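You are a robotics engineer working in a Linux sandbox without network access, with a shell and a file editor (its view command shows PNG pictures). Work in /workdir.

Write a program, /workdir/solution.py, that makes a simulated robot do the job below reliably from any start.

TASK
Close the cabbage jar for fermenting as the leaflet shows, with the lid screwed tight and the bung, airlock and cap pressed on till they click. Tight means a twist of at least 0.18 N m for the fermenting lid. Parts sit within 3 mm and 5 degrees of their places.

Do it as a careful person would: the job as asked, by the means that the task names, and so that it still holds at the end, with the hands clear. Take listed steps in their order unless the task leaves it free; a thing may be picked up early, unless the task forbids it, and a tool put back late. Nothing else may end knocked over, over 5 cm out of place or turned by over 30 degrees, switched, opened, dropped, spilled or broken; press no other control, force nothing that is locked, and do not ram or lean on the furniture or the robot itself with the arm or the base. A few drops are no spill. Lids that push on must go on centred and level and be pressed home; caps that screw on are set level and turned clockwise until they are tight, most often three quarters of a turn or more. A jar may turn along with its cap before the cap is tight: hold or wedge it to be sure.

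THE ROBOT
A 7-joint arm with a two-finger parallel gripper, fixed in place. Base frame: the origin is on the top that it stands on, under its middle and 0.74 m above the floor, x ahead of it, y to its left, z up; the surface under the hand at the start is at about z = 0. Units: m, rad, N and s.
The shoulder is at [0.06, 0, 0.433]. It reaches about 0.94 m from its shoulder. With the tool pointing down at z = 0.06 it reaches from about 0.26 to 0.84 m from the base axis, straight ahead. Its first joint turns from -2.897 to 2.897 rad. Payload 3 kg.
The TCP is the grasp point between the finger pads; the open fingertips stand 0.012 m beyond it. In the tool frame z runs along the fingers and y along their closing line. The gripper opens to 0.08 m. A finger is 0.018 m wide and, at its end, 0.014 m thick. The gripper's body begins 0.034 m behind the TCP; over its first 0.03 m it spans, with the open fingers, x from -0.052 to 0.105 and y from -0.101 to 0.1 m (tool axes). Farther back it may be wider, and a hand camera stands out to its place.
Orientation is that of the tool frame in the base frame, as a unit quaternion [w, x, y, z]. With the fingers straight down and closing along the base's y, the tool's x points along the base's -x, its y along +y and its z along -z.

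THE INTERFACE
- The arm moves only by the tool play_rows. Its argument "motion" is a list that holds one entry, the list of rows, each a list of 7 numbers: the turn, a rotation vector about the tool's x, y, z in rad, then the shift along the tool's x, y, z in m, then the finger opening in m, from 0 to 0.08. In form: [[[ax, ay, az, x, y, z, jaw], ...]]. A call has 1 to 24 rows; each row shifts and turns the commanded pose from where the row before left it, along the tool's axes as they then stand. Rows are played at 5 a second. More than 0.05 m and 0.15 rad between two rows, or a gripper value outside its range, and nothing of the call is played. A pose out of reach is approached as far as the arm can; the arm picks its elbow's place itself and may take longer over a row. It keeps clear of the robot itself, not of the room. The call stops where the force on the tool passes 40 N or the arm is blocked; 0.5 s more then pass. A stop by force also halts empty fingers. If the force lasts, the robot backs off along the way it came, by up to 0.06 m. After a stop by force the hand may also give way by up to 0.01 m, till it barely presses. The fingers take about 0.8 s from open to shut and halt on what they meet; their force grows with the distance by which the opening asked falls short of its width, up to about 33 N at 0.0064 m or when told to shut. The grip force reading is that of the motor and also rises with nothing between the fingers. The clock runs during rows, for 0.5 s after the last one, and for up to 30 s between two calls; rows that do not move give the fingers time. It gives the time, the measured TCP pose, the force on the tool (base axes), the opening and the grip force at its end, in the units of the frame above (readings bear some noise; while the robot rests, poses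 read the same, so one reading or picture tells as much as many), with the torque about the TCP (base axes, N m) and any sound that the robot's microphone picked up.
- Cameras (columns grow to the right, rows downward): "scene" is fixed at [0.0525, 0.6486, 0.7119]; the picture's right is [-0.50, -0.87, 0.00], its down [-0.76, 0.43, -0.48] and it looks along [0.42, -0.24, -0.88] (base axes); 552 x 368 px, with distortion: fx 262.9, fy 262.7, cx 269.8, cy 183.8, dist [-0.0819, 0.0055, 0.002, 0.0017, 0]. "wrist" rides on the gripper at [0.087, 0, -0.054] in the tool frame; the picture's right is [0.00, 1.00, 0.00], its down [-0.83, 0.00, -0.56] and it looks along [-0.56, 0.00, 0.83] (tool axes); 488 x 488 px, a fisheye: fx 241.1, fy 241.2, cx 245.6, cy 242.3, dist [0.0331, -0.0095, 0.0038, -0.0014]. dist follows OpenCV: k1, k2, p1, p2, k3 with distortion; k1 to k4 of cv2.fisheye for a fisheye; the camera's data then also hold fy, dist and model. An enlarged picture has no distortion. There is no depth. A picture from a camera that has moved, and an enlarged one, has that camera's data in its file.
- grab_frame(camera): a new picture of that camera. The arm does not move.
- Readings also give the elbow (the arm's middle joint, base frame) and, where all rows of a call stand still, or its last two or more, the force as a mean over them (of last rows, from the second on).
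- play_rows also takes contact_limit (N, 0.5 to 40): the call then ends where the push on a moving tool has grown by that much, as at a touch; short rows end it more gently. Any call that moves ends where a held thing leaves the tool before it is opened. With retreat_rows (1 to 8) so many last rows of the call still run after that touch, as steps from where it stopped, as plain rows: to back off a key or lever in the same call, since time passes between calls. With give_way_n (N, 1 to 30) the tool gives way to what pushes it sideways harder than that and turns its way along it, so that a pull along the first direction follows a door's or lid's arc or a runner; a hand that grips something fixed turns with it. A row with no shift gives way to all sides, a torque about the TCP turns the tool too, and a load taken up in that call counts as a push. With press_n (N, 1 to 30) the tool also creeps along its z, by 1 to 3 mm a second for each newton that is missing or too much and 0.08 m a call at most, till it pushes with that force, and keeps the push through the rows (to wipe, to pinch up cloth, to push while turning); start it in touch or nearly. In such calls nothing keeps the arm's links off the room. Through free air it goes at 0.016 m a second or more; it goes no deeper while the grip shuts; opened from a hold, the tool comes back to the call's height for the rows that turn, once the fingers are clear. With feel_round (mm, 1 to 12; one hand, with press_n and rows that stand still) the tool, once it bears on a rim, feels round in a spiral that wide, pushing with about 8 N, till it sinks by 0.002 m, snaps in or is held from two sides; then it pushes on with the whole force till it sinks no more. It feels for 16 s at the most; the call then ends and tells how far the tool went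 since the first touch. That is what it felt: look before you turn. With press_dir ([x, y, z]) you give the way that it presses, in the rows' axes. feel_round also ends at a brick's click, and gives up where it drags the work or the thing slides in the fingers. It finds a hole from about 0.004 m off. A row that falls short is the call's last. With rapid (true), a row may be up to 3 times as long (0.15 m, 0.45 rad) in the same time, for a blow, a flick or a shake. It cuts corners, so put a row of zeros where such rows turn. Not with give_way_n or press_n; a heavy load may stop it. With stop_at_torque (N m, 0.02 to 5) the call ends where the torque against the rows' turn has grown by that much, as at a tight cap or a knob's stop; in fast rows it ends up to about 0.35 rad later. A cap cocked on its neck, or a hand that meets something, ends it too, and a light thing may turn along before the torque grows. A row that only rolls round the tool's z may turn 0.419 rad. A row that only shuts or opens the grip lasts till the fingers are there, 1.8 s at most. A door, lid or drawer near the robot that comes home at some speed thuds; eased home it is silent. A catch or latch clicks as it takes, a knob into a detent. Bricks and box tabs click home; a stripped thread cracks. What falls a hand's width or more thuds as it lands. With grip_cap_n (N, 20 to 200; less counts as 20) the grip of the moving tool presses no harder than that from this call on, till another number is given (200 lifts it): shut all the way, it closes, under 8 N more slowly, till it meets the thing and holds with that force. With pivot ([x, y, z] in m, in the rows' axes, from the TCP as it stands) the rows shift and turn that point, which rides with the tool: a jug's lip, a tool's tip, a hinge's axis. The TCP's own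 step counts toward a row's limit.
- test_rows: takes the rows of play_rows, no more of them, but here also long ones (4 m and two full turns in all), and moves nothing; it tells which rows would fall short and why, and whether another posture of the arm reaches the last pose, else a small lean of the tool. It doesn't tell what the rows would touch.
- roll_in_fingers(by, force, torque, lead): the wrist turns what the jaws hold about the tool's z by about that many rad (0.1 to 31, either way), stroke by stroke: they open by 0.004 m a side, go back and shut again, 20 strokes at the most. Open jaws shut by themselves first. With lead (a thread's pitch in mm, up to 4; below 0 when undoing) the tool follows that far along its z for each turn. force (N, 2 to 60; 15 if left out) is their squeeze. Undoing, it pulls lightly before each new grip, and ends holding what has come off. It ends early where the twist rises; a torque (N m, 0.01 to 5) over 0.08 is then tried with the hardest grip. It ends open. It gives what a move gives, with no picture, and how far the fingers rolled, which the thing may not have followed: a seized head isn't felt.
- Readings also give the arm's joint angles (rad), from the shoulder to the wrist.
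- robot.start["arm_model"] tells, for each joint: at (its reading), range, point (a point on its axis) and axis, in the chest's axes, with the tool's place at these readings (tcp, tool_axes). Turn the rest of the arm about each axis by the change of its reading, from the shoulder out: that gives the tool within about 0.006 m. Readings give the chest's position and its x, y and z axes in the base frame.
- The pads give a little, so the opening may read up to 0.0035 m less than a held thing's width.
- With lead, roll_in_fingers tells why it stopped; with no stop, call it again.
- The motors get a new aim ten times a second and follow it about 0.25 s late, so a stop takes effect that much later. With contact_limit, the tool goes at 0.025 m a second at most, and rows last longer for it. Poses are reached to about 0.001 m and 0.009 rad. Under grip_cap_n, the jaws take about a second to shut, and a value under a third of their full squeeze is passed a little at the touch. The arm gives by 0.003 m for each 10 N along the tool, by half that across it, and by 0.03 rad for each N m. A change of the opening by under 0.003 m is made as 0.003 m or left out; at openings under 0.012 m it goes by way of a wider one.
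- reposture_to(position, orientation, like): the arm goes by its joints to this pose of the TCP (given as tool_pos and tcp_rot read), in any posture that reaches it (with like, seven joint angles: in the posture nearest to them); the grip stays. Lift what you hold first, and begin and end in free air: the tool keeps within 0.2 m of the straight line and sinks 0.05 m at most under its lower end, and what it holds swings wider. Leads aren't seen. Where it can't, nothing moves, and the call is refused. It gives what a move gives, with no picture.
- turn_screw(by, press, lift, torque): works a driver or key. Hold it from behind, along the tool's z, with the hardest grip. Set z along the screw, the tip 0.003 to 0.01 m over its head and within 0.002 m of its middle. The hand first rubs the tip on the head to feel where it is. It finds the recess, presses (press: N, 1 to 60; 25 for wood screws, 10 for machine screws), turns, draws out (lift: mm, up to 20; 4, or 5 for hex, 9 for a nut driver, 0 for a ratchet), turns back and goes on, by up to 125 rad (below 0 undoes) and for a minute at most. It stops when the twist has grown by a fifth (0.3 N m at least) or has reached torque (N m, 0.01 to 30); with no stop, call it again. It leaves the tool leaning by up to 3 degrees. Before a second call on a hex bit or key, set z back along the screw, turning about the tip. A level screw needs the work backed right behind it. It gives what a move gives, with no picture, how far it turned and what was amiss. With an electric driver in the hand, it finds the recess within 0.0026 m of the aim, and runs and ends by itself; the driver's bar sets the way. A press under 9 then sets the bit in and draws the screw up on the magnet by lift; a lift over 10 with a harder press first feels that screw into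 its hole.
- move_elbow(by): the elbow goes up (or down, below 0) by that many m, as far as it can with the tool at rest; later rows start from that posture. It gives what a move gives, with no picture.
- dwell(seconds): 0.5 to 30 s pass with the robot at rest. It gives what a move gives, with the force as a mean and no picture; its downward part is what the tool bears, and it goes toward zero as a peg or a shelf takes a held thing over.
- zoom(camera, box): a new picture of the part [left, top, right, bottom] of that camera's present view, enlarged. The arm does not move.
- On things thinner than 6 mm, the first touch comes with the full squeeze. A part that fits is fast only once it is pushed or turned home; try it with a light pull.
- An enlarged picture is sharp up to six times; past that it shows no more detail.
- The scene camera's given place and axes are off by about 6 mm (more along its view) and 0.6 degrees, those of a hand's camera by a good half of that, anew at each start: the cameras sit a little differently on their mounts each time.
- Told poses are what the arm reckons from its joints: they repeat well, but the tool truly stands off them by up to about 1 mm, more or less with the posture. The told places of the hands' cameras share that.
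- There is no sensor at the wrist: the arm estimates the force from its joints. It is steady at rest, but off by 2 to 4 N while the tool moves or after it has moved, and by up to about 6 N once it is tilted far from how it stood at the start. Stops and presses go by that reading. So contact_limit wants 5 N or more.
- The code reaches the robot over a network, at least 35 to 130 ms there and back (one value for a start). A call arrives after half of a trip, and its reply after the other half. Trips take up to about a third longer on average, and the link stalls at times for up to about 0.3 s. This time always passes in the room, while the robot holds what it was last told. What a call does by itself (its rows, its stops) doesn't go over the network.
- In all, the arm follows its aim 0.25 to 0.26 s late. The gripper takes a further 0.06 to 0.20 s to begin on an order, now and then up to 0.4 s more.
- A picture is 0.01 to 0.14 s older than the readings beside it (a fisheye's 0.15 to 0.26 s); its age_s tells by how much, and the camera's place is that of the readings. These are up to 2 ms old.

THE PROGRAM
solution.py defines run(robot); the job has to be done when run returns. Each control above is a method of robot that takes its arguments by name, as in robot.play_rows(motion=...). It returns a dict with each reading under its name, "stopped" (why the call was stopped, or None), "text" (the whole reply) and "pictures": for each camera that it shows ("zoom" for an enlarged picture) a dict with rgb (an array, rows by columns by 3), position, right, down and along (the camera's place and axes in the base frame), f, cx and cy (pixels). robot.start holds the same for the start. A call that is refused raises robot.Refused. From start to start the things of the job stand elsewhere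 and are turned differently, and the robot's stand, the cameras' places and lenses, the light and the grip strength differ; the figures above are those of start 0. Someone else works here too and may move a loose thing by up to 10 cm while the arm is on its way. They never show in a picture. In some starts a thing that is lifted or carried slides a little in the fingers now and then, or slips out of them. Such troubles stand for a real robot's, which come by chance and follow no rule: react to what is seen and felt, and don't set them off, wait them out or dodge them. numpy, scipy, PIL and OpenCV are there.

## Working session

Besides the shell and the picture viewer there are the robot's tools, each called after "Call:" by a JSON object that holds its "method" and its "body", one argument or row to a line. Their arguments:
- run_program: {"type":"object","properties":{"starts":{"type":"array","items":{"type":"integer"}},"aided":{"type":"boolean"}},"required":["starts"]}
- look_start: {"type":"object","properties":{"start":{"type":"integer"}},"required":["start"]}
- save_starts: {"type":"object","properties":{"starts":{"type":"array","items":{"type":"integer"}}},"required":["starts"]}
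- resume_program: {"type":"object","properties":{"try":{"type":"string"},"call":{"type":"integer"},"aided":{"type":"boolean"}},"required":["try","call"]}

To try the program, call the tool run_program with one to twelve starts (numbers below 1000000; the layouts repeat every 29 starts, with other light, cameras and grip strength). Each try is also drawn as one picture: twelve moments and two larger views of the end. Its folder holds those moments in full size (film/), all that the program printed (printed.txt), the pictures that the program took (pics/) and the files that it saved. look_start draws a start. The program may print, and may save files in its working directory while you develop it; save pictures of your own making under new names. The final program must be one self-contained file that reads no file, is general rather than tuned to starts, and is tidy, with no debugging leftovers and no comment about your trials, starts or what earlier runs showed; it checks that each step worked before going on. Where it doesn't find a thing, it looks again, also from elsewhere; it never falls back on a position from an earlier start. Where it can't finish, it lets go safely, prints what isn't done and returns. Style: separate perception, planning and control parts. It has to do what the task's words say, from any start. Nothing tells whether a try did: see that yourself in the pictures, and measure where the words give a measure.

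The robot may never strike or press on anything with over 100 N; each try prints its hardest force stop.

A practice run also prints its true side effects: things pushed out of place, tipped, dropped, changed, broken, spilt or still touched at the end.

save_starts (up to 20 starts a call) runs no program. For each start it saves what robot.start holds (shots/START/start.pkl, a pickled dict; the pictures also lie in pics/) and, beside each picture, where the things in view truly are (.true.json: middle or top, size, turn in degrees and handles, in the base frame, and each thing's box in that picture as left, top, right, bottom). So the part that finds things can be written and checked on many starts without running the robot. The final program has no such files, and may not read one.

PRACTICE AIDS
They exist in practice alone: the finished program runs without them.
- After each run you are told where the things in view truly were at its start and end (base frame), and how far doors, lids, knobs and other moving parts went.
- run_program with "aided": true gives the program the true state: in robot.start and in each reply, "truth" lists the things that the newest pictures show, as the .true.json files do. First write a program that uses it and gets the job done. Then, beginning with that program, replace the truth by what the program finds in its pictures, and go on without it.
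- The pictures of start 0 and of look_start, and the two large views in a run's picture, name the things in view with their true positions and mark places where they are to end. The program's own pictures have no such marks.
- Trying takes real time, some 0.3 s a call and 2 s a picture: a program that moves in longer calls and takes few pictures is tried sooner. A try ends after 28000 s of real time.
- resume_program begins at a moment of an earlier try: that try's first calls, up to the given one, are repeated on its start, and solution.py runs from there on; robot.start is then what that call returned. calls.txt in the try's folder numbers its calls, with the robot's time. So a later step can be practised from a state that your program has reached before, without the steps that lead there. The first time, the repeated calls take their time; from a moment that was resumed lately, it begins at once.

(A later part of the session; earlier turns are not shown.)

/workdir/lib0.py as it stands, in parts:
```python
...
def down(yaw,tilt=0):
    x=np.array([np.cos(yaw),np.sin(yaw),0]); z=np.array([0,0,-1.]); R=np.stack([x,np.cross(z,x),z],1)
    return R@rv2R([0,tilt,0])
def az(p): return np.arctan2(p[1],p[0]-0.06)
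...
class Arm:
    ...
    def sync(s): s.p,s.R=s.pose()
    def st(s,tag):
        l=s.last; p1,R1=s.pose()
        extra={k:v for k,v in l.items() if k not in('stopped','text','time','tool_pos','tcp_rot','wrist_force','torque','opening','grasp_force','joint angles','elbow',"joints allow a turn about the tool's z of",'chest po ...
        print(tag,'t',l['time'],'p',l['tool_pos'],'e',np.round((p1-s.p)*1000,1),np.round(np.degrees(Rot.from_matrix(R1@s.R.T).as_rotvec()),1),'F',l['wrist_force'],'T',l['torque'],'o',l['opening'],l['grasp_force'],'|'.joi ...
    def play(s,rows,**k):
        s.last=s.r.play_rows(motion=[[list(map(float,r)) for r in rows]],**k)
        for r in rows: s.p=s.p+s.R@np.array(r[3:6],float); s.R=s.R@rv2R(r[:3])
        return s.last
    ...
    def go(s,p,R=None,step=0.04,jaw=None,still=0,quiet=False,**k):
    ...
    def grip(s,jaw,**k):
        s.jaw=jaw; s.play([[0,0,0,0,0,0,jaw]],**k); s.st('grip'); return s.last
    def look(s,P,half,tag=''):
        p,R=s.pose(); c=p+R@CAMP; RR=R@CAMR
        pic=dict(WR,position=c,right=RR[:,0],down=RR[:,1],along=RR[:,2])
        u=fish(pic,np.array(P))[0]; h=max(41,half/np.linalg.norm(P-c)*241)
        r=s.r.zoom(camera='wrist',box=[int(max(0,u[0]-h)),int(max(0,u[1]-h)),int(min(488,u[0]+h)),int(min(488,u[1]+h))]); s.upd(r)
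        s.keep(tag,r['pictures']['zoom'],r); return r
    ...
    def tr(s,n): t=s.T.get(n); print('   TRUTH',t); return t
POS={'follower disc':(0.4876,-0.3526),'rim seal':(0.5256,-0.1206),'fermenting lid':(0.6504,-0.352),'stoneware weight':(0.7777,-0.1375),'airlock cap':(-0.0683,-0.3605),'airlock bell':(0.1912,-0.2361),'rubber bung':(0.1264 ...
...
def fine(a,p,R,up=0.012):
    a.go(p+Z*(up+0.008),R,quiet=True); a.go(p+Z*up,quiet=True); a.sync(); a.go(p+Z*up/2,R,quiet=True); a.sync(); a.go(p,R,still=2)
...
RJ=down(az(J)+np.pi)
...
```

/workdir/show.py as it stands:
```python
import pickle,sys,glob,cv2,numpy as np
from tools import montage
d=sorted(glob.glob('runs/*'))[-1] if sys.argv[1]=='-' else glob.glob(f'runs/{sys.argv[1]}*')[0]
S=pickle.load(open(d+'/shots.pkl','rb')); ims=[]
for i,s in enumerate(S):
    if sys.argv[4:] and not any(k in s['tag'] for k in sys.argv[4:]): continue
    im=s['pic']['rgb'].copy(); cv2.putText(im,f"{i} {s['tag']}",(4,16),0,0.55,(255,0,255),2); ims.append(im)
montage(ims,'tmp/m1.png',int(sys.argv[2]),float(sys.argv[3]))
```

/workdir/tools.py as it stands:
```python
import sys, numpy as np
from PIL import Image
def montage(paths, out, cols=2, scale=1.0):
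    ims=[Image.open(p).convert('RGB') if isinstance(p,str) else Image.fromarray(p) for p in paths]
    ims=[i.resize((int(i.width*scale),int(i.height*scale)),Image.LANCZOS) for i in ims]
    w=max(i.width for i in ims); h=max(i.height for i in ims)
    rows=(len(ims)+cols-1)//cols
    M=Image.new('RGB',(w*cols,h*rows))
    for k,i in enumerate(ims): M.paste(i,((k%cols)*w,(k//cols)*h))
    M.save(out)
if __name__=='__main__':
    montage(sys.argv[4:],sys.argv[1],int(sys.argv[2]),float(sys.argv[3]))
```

Call:
{"method": "resume_program", "body": {
  "try": "013_start13",
  "call": 180,
  "aided": true
}}

```text
start 13: the program ran to its end; ended at 279 s after 26 calls; force stops 0; side effects: kr lock is still touched; picture: runs/016_start13/film.png
truly, at the start (base frame, m): follower disc middle [0.487, -0.353, 0.025], turned -88.0 degrees; stoneware weight middle [0.778, -0.138, 0.02], turned -135.0 degrees; rim seal middle [0.526, -0.121, 0.006], turned 115.0 degrees; airlock bell middle [0.191, -0.236, 0.016], turned 126.0 degrees; fermenting lid middle [0.65, -0.352, 0.021], turned 87.0 degrees; rubber bung middle [0.126, -0.364, 0.011], turned -21.0 degrees; airlock middle [0.181, -0.357, 0.017], turned -150.0 degrees; airlock cap middle [-0.069, -0.36, 0.008], turned 46.0 degrees
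truly, at the end (base frame, m): follower disc middle [0.36, -0.255, 0.119], turned -92.0 degrees; stoneware weight middle [0.361, -0.254, 0.119], turned -168.0 degrees; airlock bell middle [0.191, -0.236, 0.016], turned 126.0 degrees; fermenting lid middle [0.36, -0.255, 0.151], turned -119.0 degrees; rubber bung middle [0.36, -0.255, 0.173], turned 92.0 degrees; airlock middle [0.36, -0.255, 0.206], turned 147.0 degrees; airlock cap middle [-0.069, -0.36, 0.008], turned 46.0 degrees; cabbage jar middle [0.36, -0.255, 0.079], turned 175.0 degrees; leaflet middle [0.346, -0.537, 0.133], turned 175.0 degrees; drying block middle [0.03, -0.24, 0.011], turned -180.0 degrees
0.6  0.7 -0.2] [-0.1 -0.1  0.1] F [0.8, -0.8, -2.2] T [-0.03, 0.19, -0.28] o 0.0547 0.0  
grip t 255.1 p [0.463, -0.0021, 0.0182] e [ 0.5  0.9 -0.3] [ 0.2 -0.2 -0.1] F [-0.9, -0.5, -2.2] T [-0.1, 0.14, -0.27] o 0.0334 25.6 mean force: [-0.62, -0.49, -2.2] 
   TRUTH {'name': 'airlock', 'centre': [0.442, -0.003, 0.017], 'size': [0.034, 0.034, 0.079], 'yaw': -92.0, 'tilt': 90, 'foot_top_z': [-0.002, 0.036]}
go t 261.2 p [0.3579, -0.2538, 0.3174] e [-1.3  0.  -1.6] [ 0.1 -0.  -0.1] F [1.2, 1.0, -0.7] T [0.02, 0.14, 0.14] o 0.0334 25.9  
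go t 265.1 p [0.3594, -0.2539, 0.251] e [ 0.2 -0.1  0. ] [-0.1 -0.1 -0.2] F [0.6, 0.8, 0.0] T [0.03, 0.0, 0.25] o 0.0334 25.7 mean force: [0.68, 0.71, -0.17] 
   TRUTH {'name': 'airlock', 'centre': [0.36, -0.255, 0.229], 'size': [0.034, 0.034, 0.079], 'yaw': 147.0, 'tilt': 0, 'foot_top_z': [0.19, 0.269]}
[0.497, -0.6, -1.513, 2.815, -2.606, 0.459, 2.026]
press 4 t 267.5 p [0.3594, -0.2538, 0.2454] e [ 0.2  0.  -5.6] [-0.  -0.1 -0.1] F [1.5, 0.0, 0.2] T [0.19, 0.14, 0.25] o 0.0334 25.4 mean force: [1.35, 0.31, 0.09] 
   TRUTH {'name': 'airlock', 'centre': [0.36, -0.255, 0.224], 'size': [0.034, 0.034, 0.079], 'yaw': 147.0, 'tilt': 0, 'foot_top_z': [0.184, 0.263]}
   TRUTH {'name': 'rubber bung', 'centre': [0.36, -0.255, 0.173], 'size': [0.025, 0.025, 0.021], 'yaw': 92.0, 'tilt': 0, 'foot_top_z': [0.163, 0.184]}
press 8 t 269.8 p [0.3594, -0.254, 0.2295] e [  0.   -0.2 -15.9] [-0.1  0.  -0.1] F [1.3, 2.7, -0.3] T [-0.12, 0.05, 0.16] o 0.0334 25.5 mean force: [0.87, 1.19, -0.45] 
press 12 t 272.0 p [0.3592, -0.2537, 0.2281] e [-0.2  0.3 -1.4] [-0.   0.1  0.1] F [1.4, 1.4, 12.4] T [-0.04, 0.06, 0.11] o 0.0334 25.7 mean force: [0.9, 1.54, 10.5]|heard: snap ['heard']
press 16 t 274.2 p [0.3592, -0.2537, 0.2281] e [0. 0. 0.] [0. 0. 0.] F [1.3, 1.1, 16.3] T [-0.06, 0.07, 0.1] o 0.0334 26.1 mean force: [1.41, 1.25, 15.72] 
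press 20 t 276.4 p [0.3592, -0.2537, 0.2281] e [0. 0. 0.] [-0.1 -0.1  0.1] F [1.4, 1.1, 20.4] T [-0.06, 0.08, 0.11] o 0.0334 25.4 mean force: [1.36, 1.1, 19.79] 
press 25 t 278.5 p [0.3592, -0.2536, 0.2281] e [0.  0.1 0. ] [-0.   0.1 -0.2] F [1.3, 1.0, 24.7] T [-0.07, 0.09, 0.09] o 0.0334 25.8 mean force: [1.3, 0.99, 24.37] 
   TRUTH {'name': 'airlock', 'centre': [0.36, -0.255, 0.206], 'size': [0.034, 0.034, 0.079], 'yaw': 147.0, 'tilt': 0, 'foot_top_z': [0.167, 0.246]}
   TRUTH {'name': 'rubber bung', 'centre': [0.36, -0.255, 0.173], 'size': [0.025, 0.025, 0.021], 'yaw': 92.0, 'tilt': 0, 'foot_top_z': [0.163, 0.184]}
```

```bash
cd /workdir; cut -c1-330 runs/016_start13/printed.txt | head -14; python3 show.py - 3 1.0
```

```text
go t 247.5 p [0.4629, -0.0034, 0.1388] e [ 0.4 -0.4  0.3] [-0.2  0.4  0.2] F [-1.3, 1.0, -2.2] T [-0.29, -0.12, -0.12] o 0.0547 0.0  
go t 251.2 p [0.4627, -0.0022, 0.0535] e [ 0.2  0.8 -0. ] [-0.1 -0.1  0.1] F [-0.3, 0.7, -1.0] T [-0.17, -0.01, 0.02] o 0.0547 0.0 mean force: [-0.16, 0.68, -1.2] 
go t 253.3 p [0.4631, -0.0023, 0.0183] e [ 0.6  0.7 -0.2] [-0.1 -0.1  0.1] F [0.8, -0.8, -2.2] T [-0.03, 0.19, -0.28] o 0.0547 0.0  
grip t 255.1 p [0.463, -0.0021, 0.0182] e [ 0.5  0.9 -0.3] [ 0.2 -0.2 -0.1] F [-0.9, -0.5, -2.2] T [-0.1, 0.14, -0.27] o 0.0334 25.6 mean force: [-0.62, -0.49, -2.2] 
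   TRUTH {'name': 'airlock', 'centre': [0.442, -0.003, 0.017], 'size': [0.034, 0.034, 0.079], 'yaw': -92.0, 'tilt': 90, 'foot_top_z': [-0.002, 0.036]}
go t 261.2 p [0.3579, -0.2538, 0.3174] e [-1.3  0.  -1.6] [ 0.1 -0.  -0.1] F [1.2, 1.0, -0.7] T [0.02, 0.14, 0.14] o 0.0334 25.9  
go t 265.1 p [0.3594, -0.2539, 0.251] e [ 0.2 -0.1  0. ] [-0.1 -0.1 -0.2] F [0.6, 0.8, 0.0] T [0.03, 0.0, 0.25] o 0.0334 25.7 mean force: [0.68, 0.71, -0.17] 
   TRUTH {'name': 'airlock', 'centre': [0.36, -0.255, 0.229], 'size': [0.034, 0.034, 0.079], 'yaw': 147.0, 'tilt': 0, 'foot_top_z': [0.19, 0.269]}
[0.497, -0.6, -1.513, 2.815, -2.606, 0.459, 2.026]
press 4 t 267.5 p [0.3594, -0.2538, 0.2454] e [ 0.2  0.  -5.6] [-0.  -0.1 -0.1] F [1.5, 0.0, 0.2] T [0.19, 0.14, 0.25] o 0.0334 25.4 mean force: [1.35, 0.31, 0.09] 
   TRUTH {'name': 'airlock', 'centre': [0.36, -0.255, 0.224], 'size': [0.034, 0.034, 0.079], 'yaw': 147.0, 'tilt': 0, 'foot_top_z': [0.184, 0.263]}
   TRUTH {'name': 'rubber bung', 'centre': [0.36, -0.255, 0.173], 'size': [0.025, 0.025, 0.021], 'yaw': 92.0, 'tilt': 0, 'foot_top_z': [0.163, 0.184]}
press 8 t 269.8 p [0.3594, -0.254, 0.2295] e [  0.   -0.2 -15.9] [-0.1  0.  -0.1] F [1.3, 2.7, -0.3] T [-0.12, 0.05, 0.16] o 0.0334 25.5 mean force: [0.87, 1.19, -0.45] 
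press 12 t 272.0 p [0.3592, -0.2537, 0.2281] e [-0.2  0.3 -1.4] [-0.   0.1  0.1] F [1.4, 1.4, 12.4] T [-0.04, 0.06, 0.11] o 0.0334 25.7 mean force: [0.9, 1.54, 10.5]|heard: snap ['heard']
```

View /workdir/tmp/m1.png

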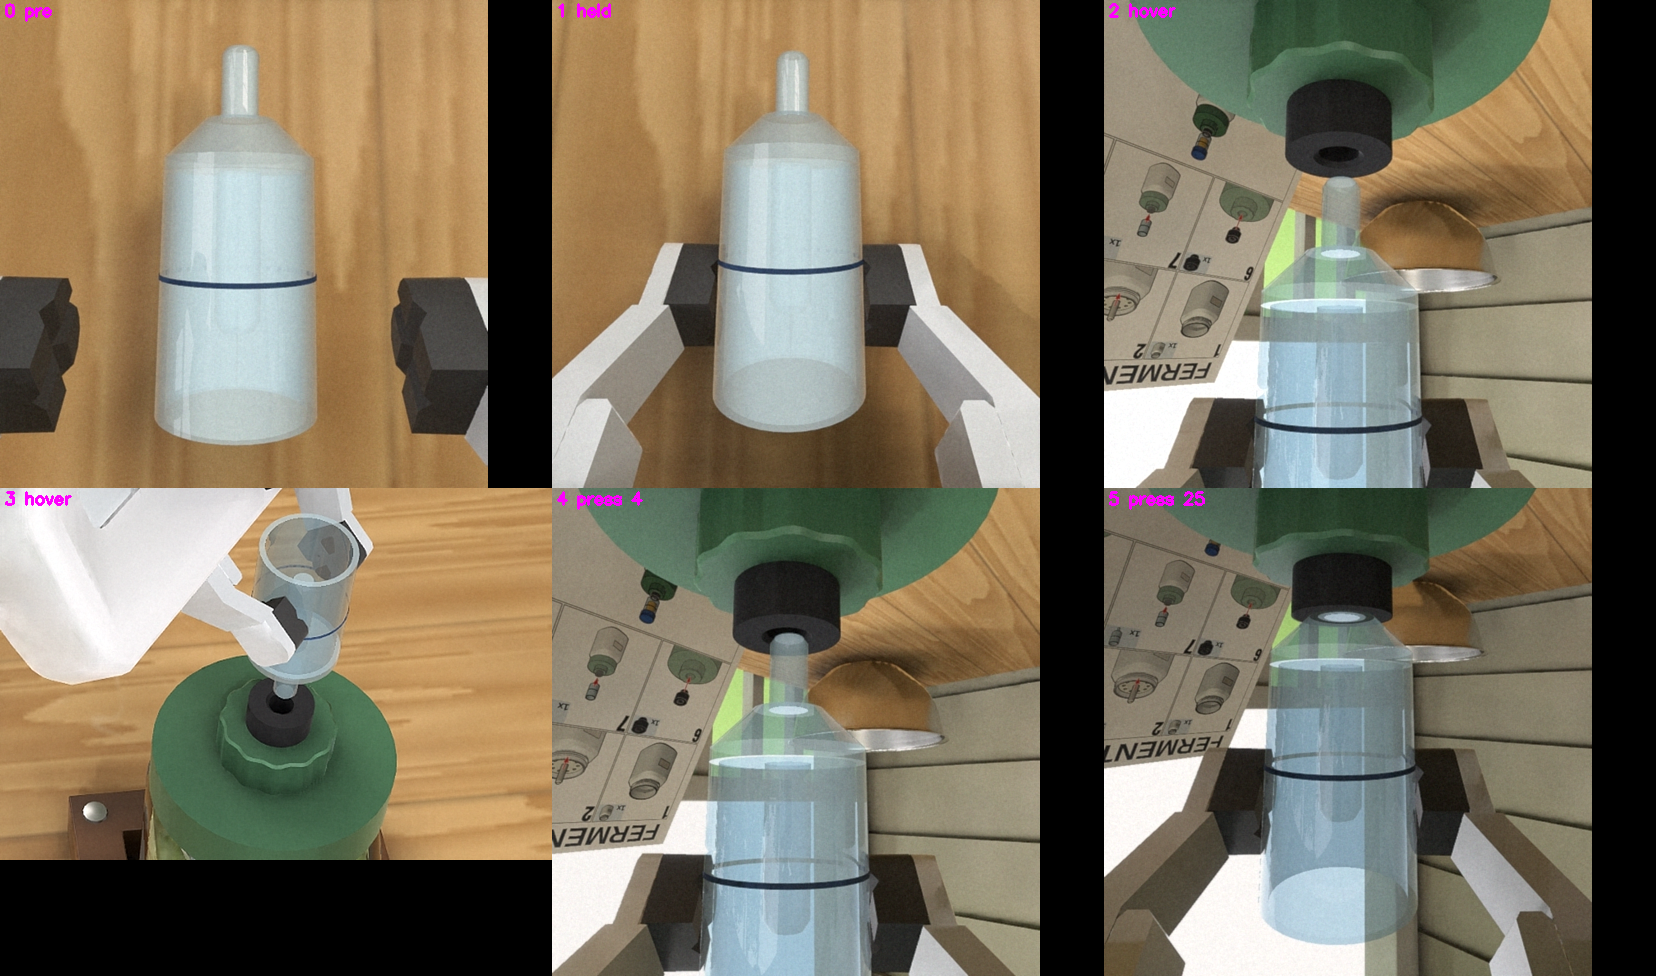

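```bash
cd /workdir; tail -3 runs/016_start13/calls.txt; cat > body.py <<'E'
def run(robot):
    a=Arm(robot); a.jaw=0.028; n='airlock'
    d=a.R.T@Z
    for k in range(12):
        a.play([[0,0,0,*(d*0.002),a.jaw]]+[[0]*6+[a.jaw]]*3); a.st('pull')
        if k%4==3: a.look(J+Z*0.205,0.05,'pull %d'%k); a.tr(n); a.tr('rubber bung')
E
cat lib0.py body.py > solution.py
```

```text
204 276.4 s play_rows
205 278.5 s play_rows
206 278.6 s zoom
```

Call:
{"method": "resume_program", "body": {
  "try": "016_start13",
  "call": 206,
  "aided": true
}}

```text
start 13: the program ran to its end; ended at 295 s after 15 calls; force stops 0; side effects: kr lock is still touched; picture: runs/017_start13/film.png
truly, at the start (base frame, m): follower disc middle [0.487, -0.353, 0.025], turned -88.0 degrees; stoneware weight middle [0.778, -0.138, 0.02], turned -135.0 degrees; rim seal middle [0.526, -0.121, 0.006], turned 115.0 degrees; airlock bell middle [0.191, -0.236, 0.016], turned 126.0 degrees; fermenting lid middle [0.65, -0.352, 0.021], turned 87.0 degrees; rubber bung middle [0.126, -0.364, 0.011], turned -21.0 degrees; airlock middle [0.181, -0.357, 0.017], turned -150.0 degrees; airlock cap middle [-0.069, -0.36, 0.008], turned 46.0 degrees
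truly, at the end (base frame, m): follower disc middle [0.36, -0.255, 0.119], turned -92.0 degrees; airlock bell middle [0.191, -0.236, 0.016], turned 126.0 degrees; fermenting lid middle [0.36, -0.255, 0.151], turned -119.0 degrees; rubber bung middle [0.36, -0.254, 0.19], turned 92.0 degrees; airlock middle [0.36, -0.254, 0.223], turned 147.0 degrees; airlock cap middle [-0.069, -0.36, 0.008], turned 46.0 degrees; cabbage jar middle [0.36, -0.255, 0.079], turned 175.0 degrees; leaflet middle [0.346, -0.537, 0.133], turned 175.0 degrees; drying block middle [0.03, -0.24, 0.011], turned -180.0 degrees
0.1  0.1 -5.9] [ 0.1 -0.1 -0.1] F [0.9, 1.5, -0.1] T [0.04, -0.13, 0.1] o 0.0334 25.5 mean force: [0.75, 1.17, 0.65] 
pull t 284.1 p [0.3591, -0.2538, 0.2296] e [-0.1 -0.1 -6.6] [ 0.1 -0.1 -0.1] F [-0.1, 0.9, -1.6] T [-0.01, -0.07, 0.22] o 0.0334 25.2 mean force: [-0.07, 0.95, -1.58] 
   TRUTH {'name': 'airlock', 'centre': [0.36, -0.254, 0.208], 'size': [0.034, 0.034, 0.079], 'yaw': 147.0, 'tilt': 0, 'foot_top_z': [0.168, 0.248]}
   TRUTH {'name': 'rubber bung', 'centre': [0.36, -0.254, 0.175], 'size': [0.025, 0.025, 0.021], 'yaw': 92.0, 'tilt': 0, 'foot_top_z': [0.164, 0.185]}
pull t 285.6 p [0.3592, -0.2536, 0.2316] e [ 0.   0.1 -6.6] [ 0.1 -0.1 -0.1] F [0.7, 0.9, -1.6] T [0.03, 0.02, 0.1] o 0.0334 25.5 mean force: [0.57, 0.88, -1.57] 
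pull t 287.0 p [0.3594, -0.2534, 0.2333] e [ 0.2  0.3 -6.9] [ 0.1 -0.1 -0.1] F [-0.2, 1.7, -1.1] T [0.07, -0.17, 0.03] o 0.0334 26.1 mean force: [-0.19, 1.64, -1.15] 
pull t 288.4 p [0.3592, -0.2534, 0.2353] e [ 0.   0.3 -6.9] [ 0.2 -0.   0.1] F [0.7, 0.9, -1.7] T [0.06, -0.05, 0.08] o 0.0334 25.5 mean force: [0.73, 0.87, -1.71] 
pull t 289.7 p [0.3594, -0.2536, 0.2373] e [ 0.2  0.1 -6.9] [ 0.1 -0.1 -0.1] F [0.1, 1.1, -1.5] T [0.02, -0.12, 0.19] o 0.0334 25.5 mean force: [0.06, 1.06, -1.46] 
   TRUTH {'name': 'airlock', 'centre': [0.36, -0.254, 0.216], 'size': [0.034, 0.034, 0.079], 'yaw': 147.0, 'tilt': 0, 'foot_top_z': [0.176, 0.255]}
   TRUTH {'name': 'rubber bung', 'centre': [0.36, -0.254, 0.182], 'size': [0.025, 0.025, 0.021], 'yaw': 92.0, 'tilt': 0, 'foot_top_z': [0.172, 0.193]}
pull t 291.2 p [0.3593, -0.2536, 0.2391] e [ 0.1  0.1 -7.1] [ 0.1 -0.1 -0.1] F [1.9, 0.7, -2.3] T [-0.03, 0.05, 0.04] o 0.0334 25.1 mean force: [1.82, 0.74, -2.33] 
pull t 292.6 p [0.3594, -0.2537, 0.2413] e [ 0.2  0.  -6.9] [ 0.1 -0.1 -0.1] F [0.8, 0.4, -2.0] T [0.06, -0.03, 0.13] o 0.0334 25.9 mean force: [0.74, 0.42, -2.04] 
pull t 293.9 p [0.3593, -0.2537, 0.2433] e [ 0.1  0.  -6.9] [ 0.1 -0.1 -0.1] F [1.3, 1.7, -2.0] T [-0.02, -0.12, 0.07] o 0.0334 25.1 mean force: [1.24, 1.66, -2.11] 
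pull t 295.3 p [0.3593, -0.2534, 0.245] e [ 0.1  0.3 -7.2] [ 0.1 -0.1 -0.1] F [2.4, 1.6, -1.3] T [0.07, -0.03, 0.04] o 0.0334 25.6 mean force: [2.42, 1.6, -1.26] 
   TRUTH {'name': 'airlock', 'centre': [0.36, -0.254, 0.223], 'size': [0.034, 0.034, 0.079], 'yaw': 147.0, 'tilt': 0, 'foot_top_z': [0.184, 0.263]}
   TRUTH {'name': 'rubber bung', 'centre': [0.36, -0.254, 0.19], 'size': [0.025, 0.025, 0.021], 'yaw': 92.0, 'tilt': 0, 'foot_top_z': [0.18, 0.201]}
```

```bash
cd /workdir; cut -c1-330 runs/017_start13/printed.txt | head -10
```

```text
pull t 280.0 p [0.359, -0.2535, 0.2282] e [-0.2  0.2 -2. ] [-0.1 -0.1  0.1] F [1.2, 2.0, 16.2] T [-0.12, 0.01, 0.06] o 0.0334 25.7 mean force: [1.2, 1.81, 16.43] 
pull t 281.4 p [0.3591, -0.2535, 0.2282] e [-0.1  0.2 -4. ] [0. 0. 0.] F [0.2, 0.6, 8.3] T [-0.1, -0.05, 0.11] o 0.0334 25.6 mean force: [0.15, 0.58, 8.86] 
pull t 282.8 p [0.3591, -0.2536, 0.2283] e [-0.1  0.1 -5.9] [ 0.1 -0.1 -0.1] F [0.9, 1.5, -0.1] T [0.04, -0.13, 0.1] o 0.0334 25.5 mean force: [0.75, 1.17, 0.65] 
pull t 284.1 p [0.3591, -0.2538, 0.2296] e [-0.1 -0.1 -6.6] [ 0.1 -0.1 -0.1] F [-0.1, 0.9, -1.6] T [-0.01, -0.07, 0.22] o 0.0334 25.2 mean force: [-0.07, 0.95, -1.58] 
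   TRUTH {'name': 'airlock', 'centre': [0.36, -0.254, 0.208], 'size': [0.034, 0.034, 0.079], 'yaw': 147.0, 'tilt': 0, 'foot_top_z': [0.168, 0.248]}
   TRUTH {'name': 'rubber bung', 'centre': [0.36, -0.254, 0.175], 'size': [0.025, 0.025, 0.021], 'yaw': 92.0, 'tilt': 0, 'foot_top_z': [0.164, 0.185]}
pull t 285.6 p [0.3592, -0.2536, 0.2316] e [ 0.   0.1 -6.6] [ 0.1 -0.1 -0.1] F [0.7, 0.9, -1.6] T [0.03, 0.02, 0.1] o 0.0334 25.5 mean force: [0.57, 0.88, -1.57] 
pull t 287.0 p [0.3594, -0.2534, 0.2333] e [ 0.2  0.3 -6.9] [ 0.1 -0.1 -0.1] F [-0.2, 1.7, -1.1] T [0.07, -0.17, 0.03] o 0.0334 26.1 mean force: [-0.19, 1.64, -1.15] 
pull t 288.4 p [0.3592, -0.2534, 0.2353] e [ 0.   0.3 -6.9] [ 0.2 -0.   0.1] F [0.7, 0.9, -1.7] T [0.06, -0.05, 0.08] o 0.0334 25.5 mean force: [0.73, 0.87, -1.71] 
pull t 289.7 p [0.3594, -0.2536, 0.2373] e [ 0.2  0.1 -6.9] [ 0.1 -0.1 -0.1] F [0.1, 1.1, -1.5] T [0.02, -0.12, 0.19] o 0.0334 25.5 mean force: [0.06, 1.06, -1.46] 
```

```bash
cd /workdir; sed -n '/^def run/,$p' runs/011_start13/solution.py; cut -c1-220 runs/011_start13/printed.txt; cat > body.py <<'E'
def run(robot):
    a=Arm(robot); a.jaw=0.06; J2=np.array([0.3603,-0.2548,0])
    a.play([[0,0,-0.4,0,0,0,0.06]]*3); a.sync()
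    a.go(J2+Z*0.168,contact_limit=8); a.grip(0)
    for t in (0.6,0.9,0.9):
        a.play([[0,0,0.02,0,0,0,0]]*16,stop_at_torque=t); a.st('tight %g'%t); a.sync(); print(a.last['joint angles'][6])
    a.grip(0.06); a.go(a.p+Z*0.06,still=2); a.look(J+Z*0.16,0.07,'lid on'); a.tr('fermenting lid'); a.tr('cabbage jar')
    n='rubber bung'; c=np.array([*POS[n],0]); R=down(az(c)+np.pi-1.3)
    a.go([*a.p[:2],0.26],quiet=True); a.go(c+Z*0.26,R,quiet=True,jaw=0.04)
    fine(a,c+Z*0.06,R); a.go(c+Z*0.023,R,contact_limit=8)
    a.grip(0.022)
    a.go(c+Z*0.26,quiet=True)
    a.go(J+Z*0.26,RJ,quiet=True); fine(a,J2+Z*0.20,RJ)
    for f in (8,12,16,25):
        a.play([[0,0,0,0,0,0,a.jaw]]*8,press_n=f); a.st('press %d'%f); a.sync()
    a.look(J+Z*0.18,0.04,'bung down'); a.tr(n)
E
cat lib0.py body.py > solution.py
```

```text
def run(robot):
    a=Arm(robot); a.jaw=0.06
    a.play([[0,0,-0.4,0,0,0,0.06]]*3); a.sync()
    a.go(np.array([0.3603,-0.2545,0.168]),contact_limit=8); a.grip(0)
    def rep():
        a.scene(J+Z*0.15,0.06,'lid'); print('     yaw lid',a.T['fermenting lid']['yaw'],'jar',a.T['cabbage jar']['yaw'],a.T['cabbage jar']['centre'],a.T['cabbage jar']['tilt'])
    a.play([[0,0,-0.02,0,0,0,0]]*16,stop_at_torque=0.2); a.st('undo'); a.sync(); rep()
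    a.play([[0,0,-0.02,0,0,0,0]]*16,stop_at_torque=0.3); a.st('undo'); a.sync(); rep()
    for tq in (0.3,0.45,0.6,0.8,1.0,1.3,1.7,2.2):
        a.play([[0,0,0.025,0,0,0,0]]*24,stop_at_torque=tq); a.st('tq %.2f'%tq); a.sync(); rep()
go t 176.0 p [0.3604, -0.2542, 0.1679] e [ 0.1  0.3 -0.1] [-0.2 -0.5 -0.1] F [1.1, 0.4, 0.6] T [-0.23, 0.09, 0.15] o 0.0597 0.1  
grip t 177.5 p [0.3605, -0.2544, 0.1679] e [ 0.2  0.1 -0.1] [-0.2 -0.5 -0.1] F [1.3, 0.3, 1.8] T [0.13, 0.52, 0.02] o 0.0429 42.8  {'mean force': [1.27, -0.01, 0.58]}
undo t 178.4 p [0.3605, -0.2544, 0.1679] e [ 0.2  0.1 -0.1] [ -0.2  -0.5 -18.3] F [0.0, 0.9, -0.3] T [-0.38, 0.39, 0.08] o 0.0429 43.1 stopped in row 2: the torque grew by the amount asked; the c 
     yaw lid -119.0 jar 175.0 [0.36, -0.255, 0.079] 0
undo t 182.2 p [0.3605, -0.2543, 0.1679] e [0.  0.1 0. ] [ 0.   0.1 -7.6] F [-0.3, 0.4, 0.3] T [-0.06, -0.41, -0.01] o 0.0429 43.0 stopped in row 12: the torque grew by the amount asked; the  
     yaw lid -108.0 jar -175.0 [0.36, -0.255, 0.079] 0
tq 0.30 t 183.2 p [0.3604, -0.2543, 0.1679] e [-0.1  0.   0. ] [-0.1 -0.1 34.1] F [1.9, -0.5, -2.6] T [-0.08, -0.27, 0.14] o 0.0429 43.3 stopped in row 2: the torque grew by the amount asked; the c 
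     yaw lid -108.0 jar -175.0 [0.36, -0.255, 0.079] 0
tq 0.45 t 185.8 p [0.3605, -0.2544, 0.1679] e [ 0.1 -0.1  0. ] [-0.2  0.  23.9] F [0.2, -0.1, -0.7] T [0.26, 0.2, 0.01] o 0.0429 43.5 stopped in row 10: the torque grew by the amount asked; the  
     yaw lid -119.0 jar 175.0 [0.36, -0.255, 0.079] 0
tq 0.60 t 187.0 p [0.3606, -0.2544, 0.1679] e [0.1 0.  0. ] [-0.2  0.1 34.3] F [1.6, 0.0, -2.3] T [-0.32, 0.31, -0.37] o 0.0429 42.6 stopped in row 3: the torque grew by the amount asked; the c 
     yaw lid -119.0 jar 175.0 [0.36, -0.255, 0.079] 0
tq 0.80 t 188.2 p [0.3606, -0.2544, 0.1679] e [0. 0. 0.] [-0.2  0.1 34.3] F [0.7, 0.1, -2.3] T [-0.65, -0.24, 0.0] o 0.0429 42.6 stopped in row 3: the torque grew by the amount asked; the c 
     yaw lid -119.0 jar 175.0 [0.36, -0.255, 0.079] 0
tq 1.00 t 189.4 p [0.3608, -0.2543, 0.1679] e [0.2 0.1 0. ] [-0.   0.1 33.7] F [1.0, 0.1, -1.1] T [-0.22, 0.27, -0.41] o 0.0429 43.1 stopped in row 4: the torque grew by the amount asked; the c 
     yaw lid -119.0 jar 175.0 [0.36, -0.255, 0.079] 0
tq 1.30 t 190.8 p [0.3609, -0.2543, 0.1679] e [0.1 0.  0. ] [-0.1  0.1 34. ] F [0.3, 1.4, -0.1] T [0.04, 0.26, -0.17] o 0.0429 43.6 stopped in row 4: the torque grew by the amount asked; the c 
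     yaw lid -119.0 jar 175.0 [0.36, -0.255, 0.079] 0
tq 1.70 t 197.9 p [0.3614, -0.2549, 0.1682] e [ 0.5 -0.6  0.3] [0.  0.  2.4] F [1.6, -1.6, -1.9] T [-0.16, 0.27, 0.91] o 0.0433 42.4  
     yaw lid -120.0 jar 175.0 [0.36, -0.255, 0.079] 0
tq 2.20 t 203.4 p [0.3604, -0.2546, 0.1684] e [-1.   0.3  0.2] [-0.3  0.  -0.3] F [-2.0, 0.4, -1.4] T [-0.15, -0.07, 0.85] o 0.0441 43.2  
     yaw lid -120.0 jar 175.0 [0.36, -0.255, 0.079] 0
```

Call:
{"method": "resume_program", "body": {
  "try": "010_start13",
  "call": 125,
  "aided": true
}}

```text
start 13: the program ran to its end; ended at 215 s after 28 calls; force stops 0; side effects: kr lid is still touched; kr bung is still touched; picture: runs/018_start13/film.png
truly, at the start (base frame, m): follower disc middle [0.487, -0.353, 0.025], turned -88.0 degrees; stoneware weight middle [0.778, -0.138, 0.02], turned -135.0 degrees; rim seal middle [0.526, -0.121, 0.006], turned 115.0 degrees; airlock bell middle [0.191, -0.236, 0.016], turned 126.0 degrees; fermenting lid middle [0.65, -0.352, 0.021], turned 87.0 degrees; rubber bung middle [0.126, -0.364, 0.011], turned -21.0 degrees; airlock middle [0.181, -0.357, 0.017], turned -150.0 degrees; airlock cap middle [-0.069, -0.36, 0.008], turned 46.0 degrees
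truly, at the end (base frame, m): follower disc middle [0.36, -0.255, 0.119], turned -92.0 degrees; airlock bell middle [0.191, -0.236, 0.016], turned 126.0 degrees; fermenting lid middle [0.36, -0.255, 0.151], turned -119.0 degrees; rubber bung middle [0.36, -0.255, 0.173], turned 92.0 degrees; airlock middle [0.181, -0.357, 0.017], turned -150.0 degrees; airlock cap middle [-0.069, -0.36, 0.008], turned 46.0 degrees; cabbage jar middle [0.36, -0.255, 0.079], turned 175.0 degrees; leaflet middle [0.346, -0.537, 0.133], turned 175.0 degrees; drying block middle [0.03, -0.24, 0.011], turned -180.0 degrees
] F [2.0, 0.3, 0.5] T [-0.92, -0.23, 0.24] o 0.0429 43.4 stopped in row 3: the torque grew by the amount asked; the commanded pose is now the measured one ['stopped in row 3']
-1.501
tight 0.9 t 181.1 p [0.3607, -0.2544, 0.1679] e [0.1 0.  0. ] [-0.1  0.  18. ] F [1.5, 1.4, -0.3] T [-0.46, 0.02, -0.02] o 0.0429 43.2 stopped in row 4: the torque grew by the amount asked; the commanded pose is now the measured one ['stopped in row 4']
-1.494
grip t 182.2 p [0.3606, -0.2544, 0.1678] e [-0.1  0.  -0.1] [0. 0. 0.] F [1.2, 0.6, -0.3] T [-0.27, 0.09, 0.13] o 0.06 0.2 mean force: [1.27, 0.51, -0.24] 
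go t 183.8 p [0.3602, -0.2543, 0.2273] e [-0.5  0.1 -0.6] [-0.1 -0.1  0.3] F [0.0, 1.6, -2.2] T [-0.22, -0.03, -0.11] o 0.06 0.1 mean force: [-0.08, 1.14, -1.83] 
   TRUTH {'name': 'fermenting lid', 'centre': [0.36, -0.255, 0.151], 'size': [0.095, 0.095, 0.042], 'yaw': -119.0, 'tilt': 0, 'foot_top_z': [0.13, 0.172]}
   TRUTH {'name': 'cabbage jar', 'centre': [0.36, -0.255, 0.079], 'size': [0.094, 0.094, 0.138], 'yaw': 175.0, 'tilt': 0, 'foot_top_z': [0.01, 0.148]}
go t 194.2 p [0.1262, -0.3643, 0.0602] e [-0.2 -0.4  0.2] [-0.1 -0.2 -0.2] F [0.8, 1.3, -1.1] T [-0.24, -0.07, -0.1] o 0.0403 0.1 mean force: [0.95, 1.02, -1.22] 
go t 196.3 p [0.1267, -0.364, 0.0234] e [ 0.3 -0.1  0.4] [-0.1 -0.2 -0.2] F [1.2, 1.4, -0.9] T [-0.26, 0.04, -0.07] o 0.0403 0.0  
grip t 197.2 p [0.1265, -0.3638, 0.0231] e [0.1 0.1 0.1] [ 0.1 -0.2  0.4] F [0.7, 1.3, -0.9] T [-0.25, 0.04, -0.11] o 0.0228 2.6 mean force: [0.84, 1.45, -1.04] 
go t 206.5 p [0.3604, -0.2544, 0.1998] e [ 0.1  0.4 -0.2] [-0.  -0.1 -0. ] F [0.2, 0.2, -1.9] T [-0.07, 0.01, -0.13] o 0.0247 11.0 mean force: [0.13, 0.46, -1.96] 
press 8 t 208.8 p [0.361, -0.2547, 0.1841] e [  0.7   0.1 -15.9] [-0.1 -0.2  0.5] F [1.0, 1.7, 2.0] T [-0.21, -0.12, -0.15] o 0.0247 12.1 mean force: [-0.14, 0.95, 1.69] 
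press 12 t 210.9 p [0.3611, -0.2548, 0.1839] e [ 0.1 -0.1 -0.2] [ 0.1  0.2 -0.1] F [-3.7, 4.3, 12.1] T [-0.1, -0.11, -0.13] o 0.0243 11.7 mean force: [-2.33, 4.23, 12.04] 
press 16 t 213.1 p [0.3611, -0.2548, 0.1839] e [0. 0. 0.] [0. 0. 0.] F [-2.5, 5.6, 18.6] T [-0.2, 0.0, -0.19] o 0.0243 11.6 mean force: [-2.37, 4.98, 16.01] 
press 25 t 215.3 p [0.3611, -0.2548, 0.1839] e [0. 0. 0.] [0. 0. 0.] F [-4.0, 6.5, 23.6] T [-0.17, 0.09, -0.1] o 0.0243 12.3 mean force: [-4.06, 6.64, 24.46] 
   TRUTH {'name': 'rubber bung', 'centre': [0.36, -0.255, 0.173], 'size': [0.025, 0.025, 0.021], 'yaw': 92.0, 'tilt': 0, 'foot_top_z': [0.163, 0.184]}
```

```bash
cd /workdir; cut -c1-330 runs/018_start13/printed.txt | head -14
```

```text
go t 176.0 p [0.3606, -0.2546, 0.1679] e [ 0.3  0.2 -0.1] [-0.2 -0.5 -0.1] F [1.3, 0.4, 0.6] T [-0.23, 0.11, 0.15] o 0.0597 0.1  
grip t 177.5 p [0.3606, -0.2544, 0.1679] e [ 0.3  0.4 -0.1] [-0.2 -0.5 -0.1] F [0.5, 1.1, 2.8] T [-0.21, 0.23, 0.03] o 0.0429 42.8 mean force: [1.22, 0.47, 0.85] 
tight 0.6 t 178.6 p [0.3606, -0.2544, 0.1679] e [ 0.3  0.4 -0.1] [-0.2 -0.5 18.1] F [2.1, 0.2, 0.5] T [-1.0, -0.24, 0.16] o 0.0429 43.1 stopped in row 3: the torque grew by the amount asked; the commanded pose is now the measured one ['stopped in row 3']
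-1.503
tight 0.9 t 179.8 p [0.3606, -0.2544, 0.1679] e [0. 0. 0.] [-0.1  0.  18.3] F [2.0, 0.3, 0.5] T [-0.92, -0.23, 0.24] o 0.0429 43.4 stopped in row 3: the torque grew by the amount asked; the commanded pose is now the measured one ['stopped in row 3']
-1.501
tight 0.9 t 181.1 p [0.3607, -0.2544, 0.1679] e [0.1 0.  0. ] [-0.1  0.  18. ] F [1.5, 1.4, -0.3] T [-0.46, 0.02, -0.02] o 0.0429 43.2 stopped in row 4: the torque grew by the amount asked; the commanded pose is now the measured one ['stopped in row 4']
-1.494
grip t 182.2 p [0.3606, -0.2544, 0.1678] e [-0.1  0.  -0.1] [0. 0. 0.] F [1.2, 0.6, -0.3] T [-0.27, 0.09, 0.13] o 0.06 0.2 mean force: [1.27, 0.51, -0.24] 
go t 183.8 p [0.3602, -0.2543, 0.2273] e [-0.5  0.1 -0.6] [-0.1 -0.1  0.3] F [0.0, 1.6, -2.2] T [-0.22, -0.03, -0.11] o 0.06 0.1 mean force: [-0.08, 1.14, -1.83] 
   TRUTH {'name': 'fermenting lid', 'centre': [0.36, -0.255, 0.151], 'size': [0.095, 0.095, 0.042], 'yaw': -119.0, 'tilt': 0, 'foot_top_z': [0.13, 0.172]}
   TRUTH {'name': 'cabbage jar', 'centre': [0.36, -0.255, 0.079], 'size': [0.094, 0.094, 0.138], 'yaw': 175.0, 'tilt': 0, 'foot_top_z': [0.01, 0.148]}
go t 194.2 p [0.1262, -0.3643, 0.0602] e [-0.2 -0.4  0.2] [-0.1 -0.2 -0.2] F [0.8, 1.3, -1.1] T [-0.24, -0.07, -0.1] o 0.0403 0.1 mean force: [0.95, 1.02, -1.22] 
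go t 196.3 p [0.1267, -0.364, 0.0234] e [ 0.3 -0.1  0.4] [-0.1 -0.2 -0.2] F [1.2, 1.4, -0.9] T [-0.26, 0.04, -0.07] o 0.0403 0.0  
```

```bash
cd /workdir; cat > body.py <<'E'
def run(robot):
    a=Arm(robot); a.jaw=0.06
    n='rubber bung'; c=np.array([*POS[n],0]); R=down(az(c)+np.pi-1.3)
    a.go([*a.p[:2],0.30],quiet=True); a.go(c+Z*0.30,R,quiet=True,jaw=0.04)
    fine(a,c+Z*0.06,R); a.go(c+Z*0.026,R,contact_limit=8)
    a.grip(0.022)
    a.go(c+Z*0.26,quiet=True)
    L=np.array([*POS['fermenting lid'],0]); R=down(az(L)+np.pi)
    a.go(L+Z*0.26,R,quiet=True); fine(a,L+Z*0.072,R); a.grip(0); a.look(L+Z*0.05,0.04,'bung hover'); a.tr(n)
    for f in (8,12,16,25):
        a.play([[0,0,0,0,0,0,a.jaw]]*8,press_n=f); a.st('press %d'%f); a.sync()
    a.look(L+Z*0.05,0.04,'bung down'); a.tr(n); a.tr('fermenting lid')
E
cat lib0.py body.py > solution.py
```

```text
(no output)
```

Call:
{"method": "run_program", "body": {
  "starts": [13],
  "aided": true
}}

```text
start 13: the program ran to its end; ended at 35 s after 21 calls; force stops 0; side effects: kr bung is still touched; picture: runs/019_start13/film.png
truly, at the start (base frame, m): follower disc middle [0.487, -0.353, 0.025], turned -88.0 degrees; stoneware weight middle [0.778, -0.138, 0.02], turned -135.0 degrees; rim seal middle [0.526, -0.121, 0.006], turned 115.0 degrees; airlock bell middle [0.191, -0.236, 0.016], turned 126.0 degrees; fermenting lid middle [0.65, -0.352, 0.021], turned 87.0 degrees; rubber bung middle [0.126, -0.364, 0.011], turned -21.0 degrees; airlock middle [0.181, -0.357, 0.017], turned -150.0 degrees; airlock cap middle [-0.069, -0.36, 0.008], turned 46.0 degrees
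truly, at the end (base frame, m): follower disc middle [0.487, -0.353, 0.025], turned -88.0 degrees; stoneware weight middle [0.778, -0.138, 0.02], turned -135.0 degrees; rim seal middle [0.526, -0.121, 0.006], turned 115.0 degrees; airlock bell middle [0.191, -0.236, 0.016], turned 126.0 degrees; fermenting lid middle [0.651, -0.353, 0.021], turned 89.0 degrees; rubber bung middle [0.653, -0.354, 0.049], turned 100.0 degrees; airlock middle [0.181, -0.357, 0.017], turned -150.0 degrees; airlock cap middle [-0.069, -0.36, 0.008], turned 46.0 degrees; kraut mixing bowl middle [0.89, -0.56, 0.063], turned -180.0 degrees; cabbage jar middle [0.36, -0.255, 0.079], turned -180.0 degrees; leaflet middle [0.346, -0.537, 0.133], turned 175.0 degrees
go t 11.8 p [0.1263, -0.3639, 0.0592] e [-0.1  0.  -0.8] [-0.  -0.5 -0.1] F [0.3, -0.4, -1.6] T [0.01, -0.07, 0.04] o 0.0399 0.0 mean force: [0.69, 0.06, -0.82] 
go t 13.8 p [0.1256, -0.364, 0.0247] e [-0.8 -0.1 -1.3] [-0.  -0.5 -0.1] F [1.5, 1.8, -2.0] T [-0.2, 0.11, -0.04] o 0.0399 0.0  
grip t 14.8 p [0.1256, -0.3642, 0.0249] e [-0.8 -0.3 -1.1] [ 0.1  0.  -0.2] F [1.4, 1.3, -2.9] T [-0.29, 0.23, -0.18] o 0.0228 2.7 mean force: [1.29, 1.43, -2.62] 
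go t 16.7 p [0.1253, -0.3622, 0.2587] e [-1.1  1.7 -1.3] [-0.1 -0.  -0.3] F [-0.4, 0.1, -3.3] T [-0.1, 0.04, -0.1] o 0.0228 2.9  
go t 20.4 p [0.6508, -0.3513, 0.2621] e [0.4 0.7 2.1] [-0.   0.3  0.3] F [0.1, 1.1, -1.1] T [-0.29, 0.08, -0.12] o 0.0228 3.4  
go t 24.9 p [0.6501, -0.3521, 0.0718] e [-0.3 -0.1 -0.2] [ 0.1 -0.   0.3] F [0.8, -0.3, -1.8] T [-0.06, 0.11, -0.22] o 0.0243 10.8 mean force: [0.98, -0.47, -1.69] 
grip t 26.4 p [0.6501, -0.3522, 0.0717] e [-0.3 -0.2 -0.3] [0.  0.  0.3] F [0.8, -0.3, -1.8] T [-0.06, 0.11, -0.22] o 0.0239 40.6 mean force: [0.85, -0.37, -1.73] 
   TRUTH {'name': 'rubber bung', 'centre': [0.649, -0.352, 0.057], 'size': [0.025, 0.025, 0.021], 'yaw': 102.0, 'tilt': 0, 'foot_top_z': [0.047, 0.068]}
press 8 t 28.7 p [0.6515, -0.3526, 0.0668] e [ 1.1 -0.6 -5.2] [ 0.1 -0.1  0.3] F [-0.8, 0.2, 7.5] T [-0.04, 0.11, -0.09] o 0.0239 41.0 mean force: [-0.57, 0.02, 5.84] 
press 12 t 30.9 p [0.6524, -0.353, 0.0661] e [ 0.9 -0.4 -0.7] [-0.3 -0.1 -0. ] F [-1.7, -0.6, 12.6] T [-0.06, 0.15, -0.11] o 0.0239 40.9 mean force: [-1.5, -0.54, 11.56] 
press 16 t 33.0 p [0.6524, -0.3531, 0.0644] e [ 0.  -0.1 -1.7] [ 0.1 -0.  -0.1] F [-3.5, 0.3, 16.5] T [0.13, 0.33, -0.17] o 0.0239 40.8 mean force: [-2.93, -0.06, 15.08] 
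press 25 t 35.2 p [0.6554, -0.3549, 0.0628] e [ 3.  -1.8 -1.6] [-0.4 -0.1 -0.1] F [-3.2, 1.3, 23.5] T [-0.18, -0.12, -0.1] o 0.0239 40.5 mean force: [-3.9, 1.14, 22.63] 
   TRUTH {'name': 'rubber bung', 'centre': [0.653, -0.354, 0.049], 'size': [0.025, 0.025, 0.021], 'yaw': 100.0, 'tilt': 9, 'foot_top_z': [0.036, 0.063]}
   TRUTH {'name': 'fermenting lid', 'centre': [0.651, -0.353, 0.021], 'size': [0.095, 0.095, 0.042], 'yaw': 89.0, 'tilt': 0, 'foot_top_z': [0.0, 0.042]}
```

```bash
cd /workdir; python3 show.py - 2 1.5
```

```text
(no output)
```

View /workdir/tmp/m1.png

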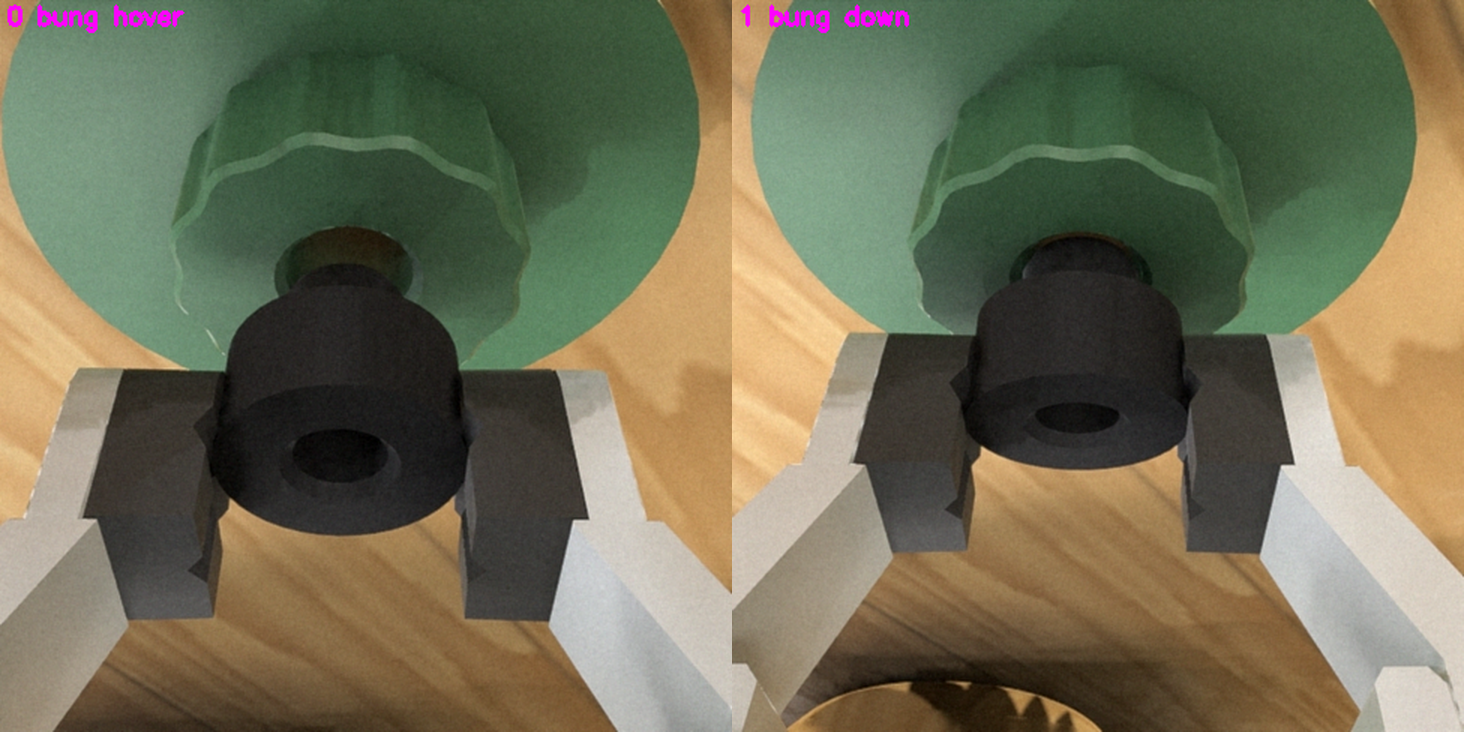

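```bash
cd /workdir; tail -8 runs/019_start13/calls.txt; cat > body.py <<'E'
def run(robot):
    a=Arm(robot); a.jaw=0.0
    n='rubber bung'
    L=np.array([0.6514,-0.3522,0]); R=down(az(L)+np.pi)
    fine(a,L+Z*0.072,R); a.look(L+Z*0.05,0.04,'bung hover'); a.tr(n)
    a.go(L+Z*0.060,R,contact_limit=5); a.look(L+Z*0.05,0.04,'bung in'); a.tr(n)
    for f in (8,12,16,25):
        a.play([[0,0,0,0,0,0,a.jaw]]*8,press_n=f); a.st('press %d'%f); a.sync()
    a.look(L+Z*0.05,0.04,'bung down'); a.tr(n); a.tr('fermenting lid')
E
cat lib0.py body.py > solution.py
```

```text
14 24.9 s play_rows
15 26.4 s play_rows
16 26.5 s zoom
17 28.7 s play_rows
18 30.9 s play_rows
19 33.0 s play_rows
20 35.2 s play_rows
21 35.3 s zoom
```

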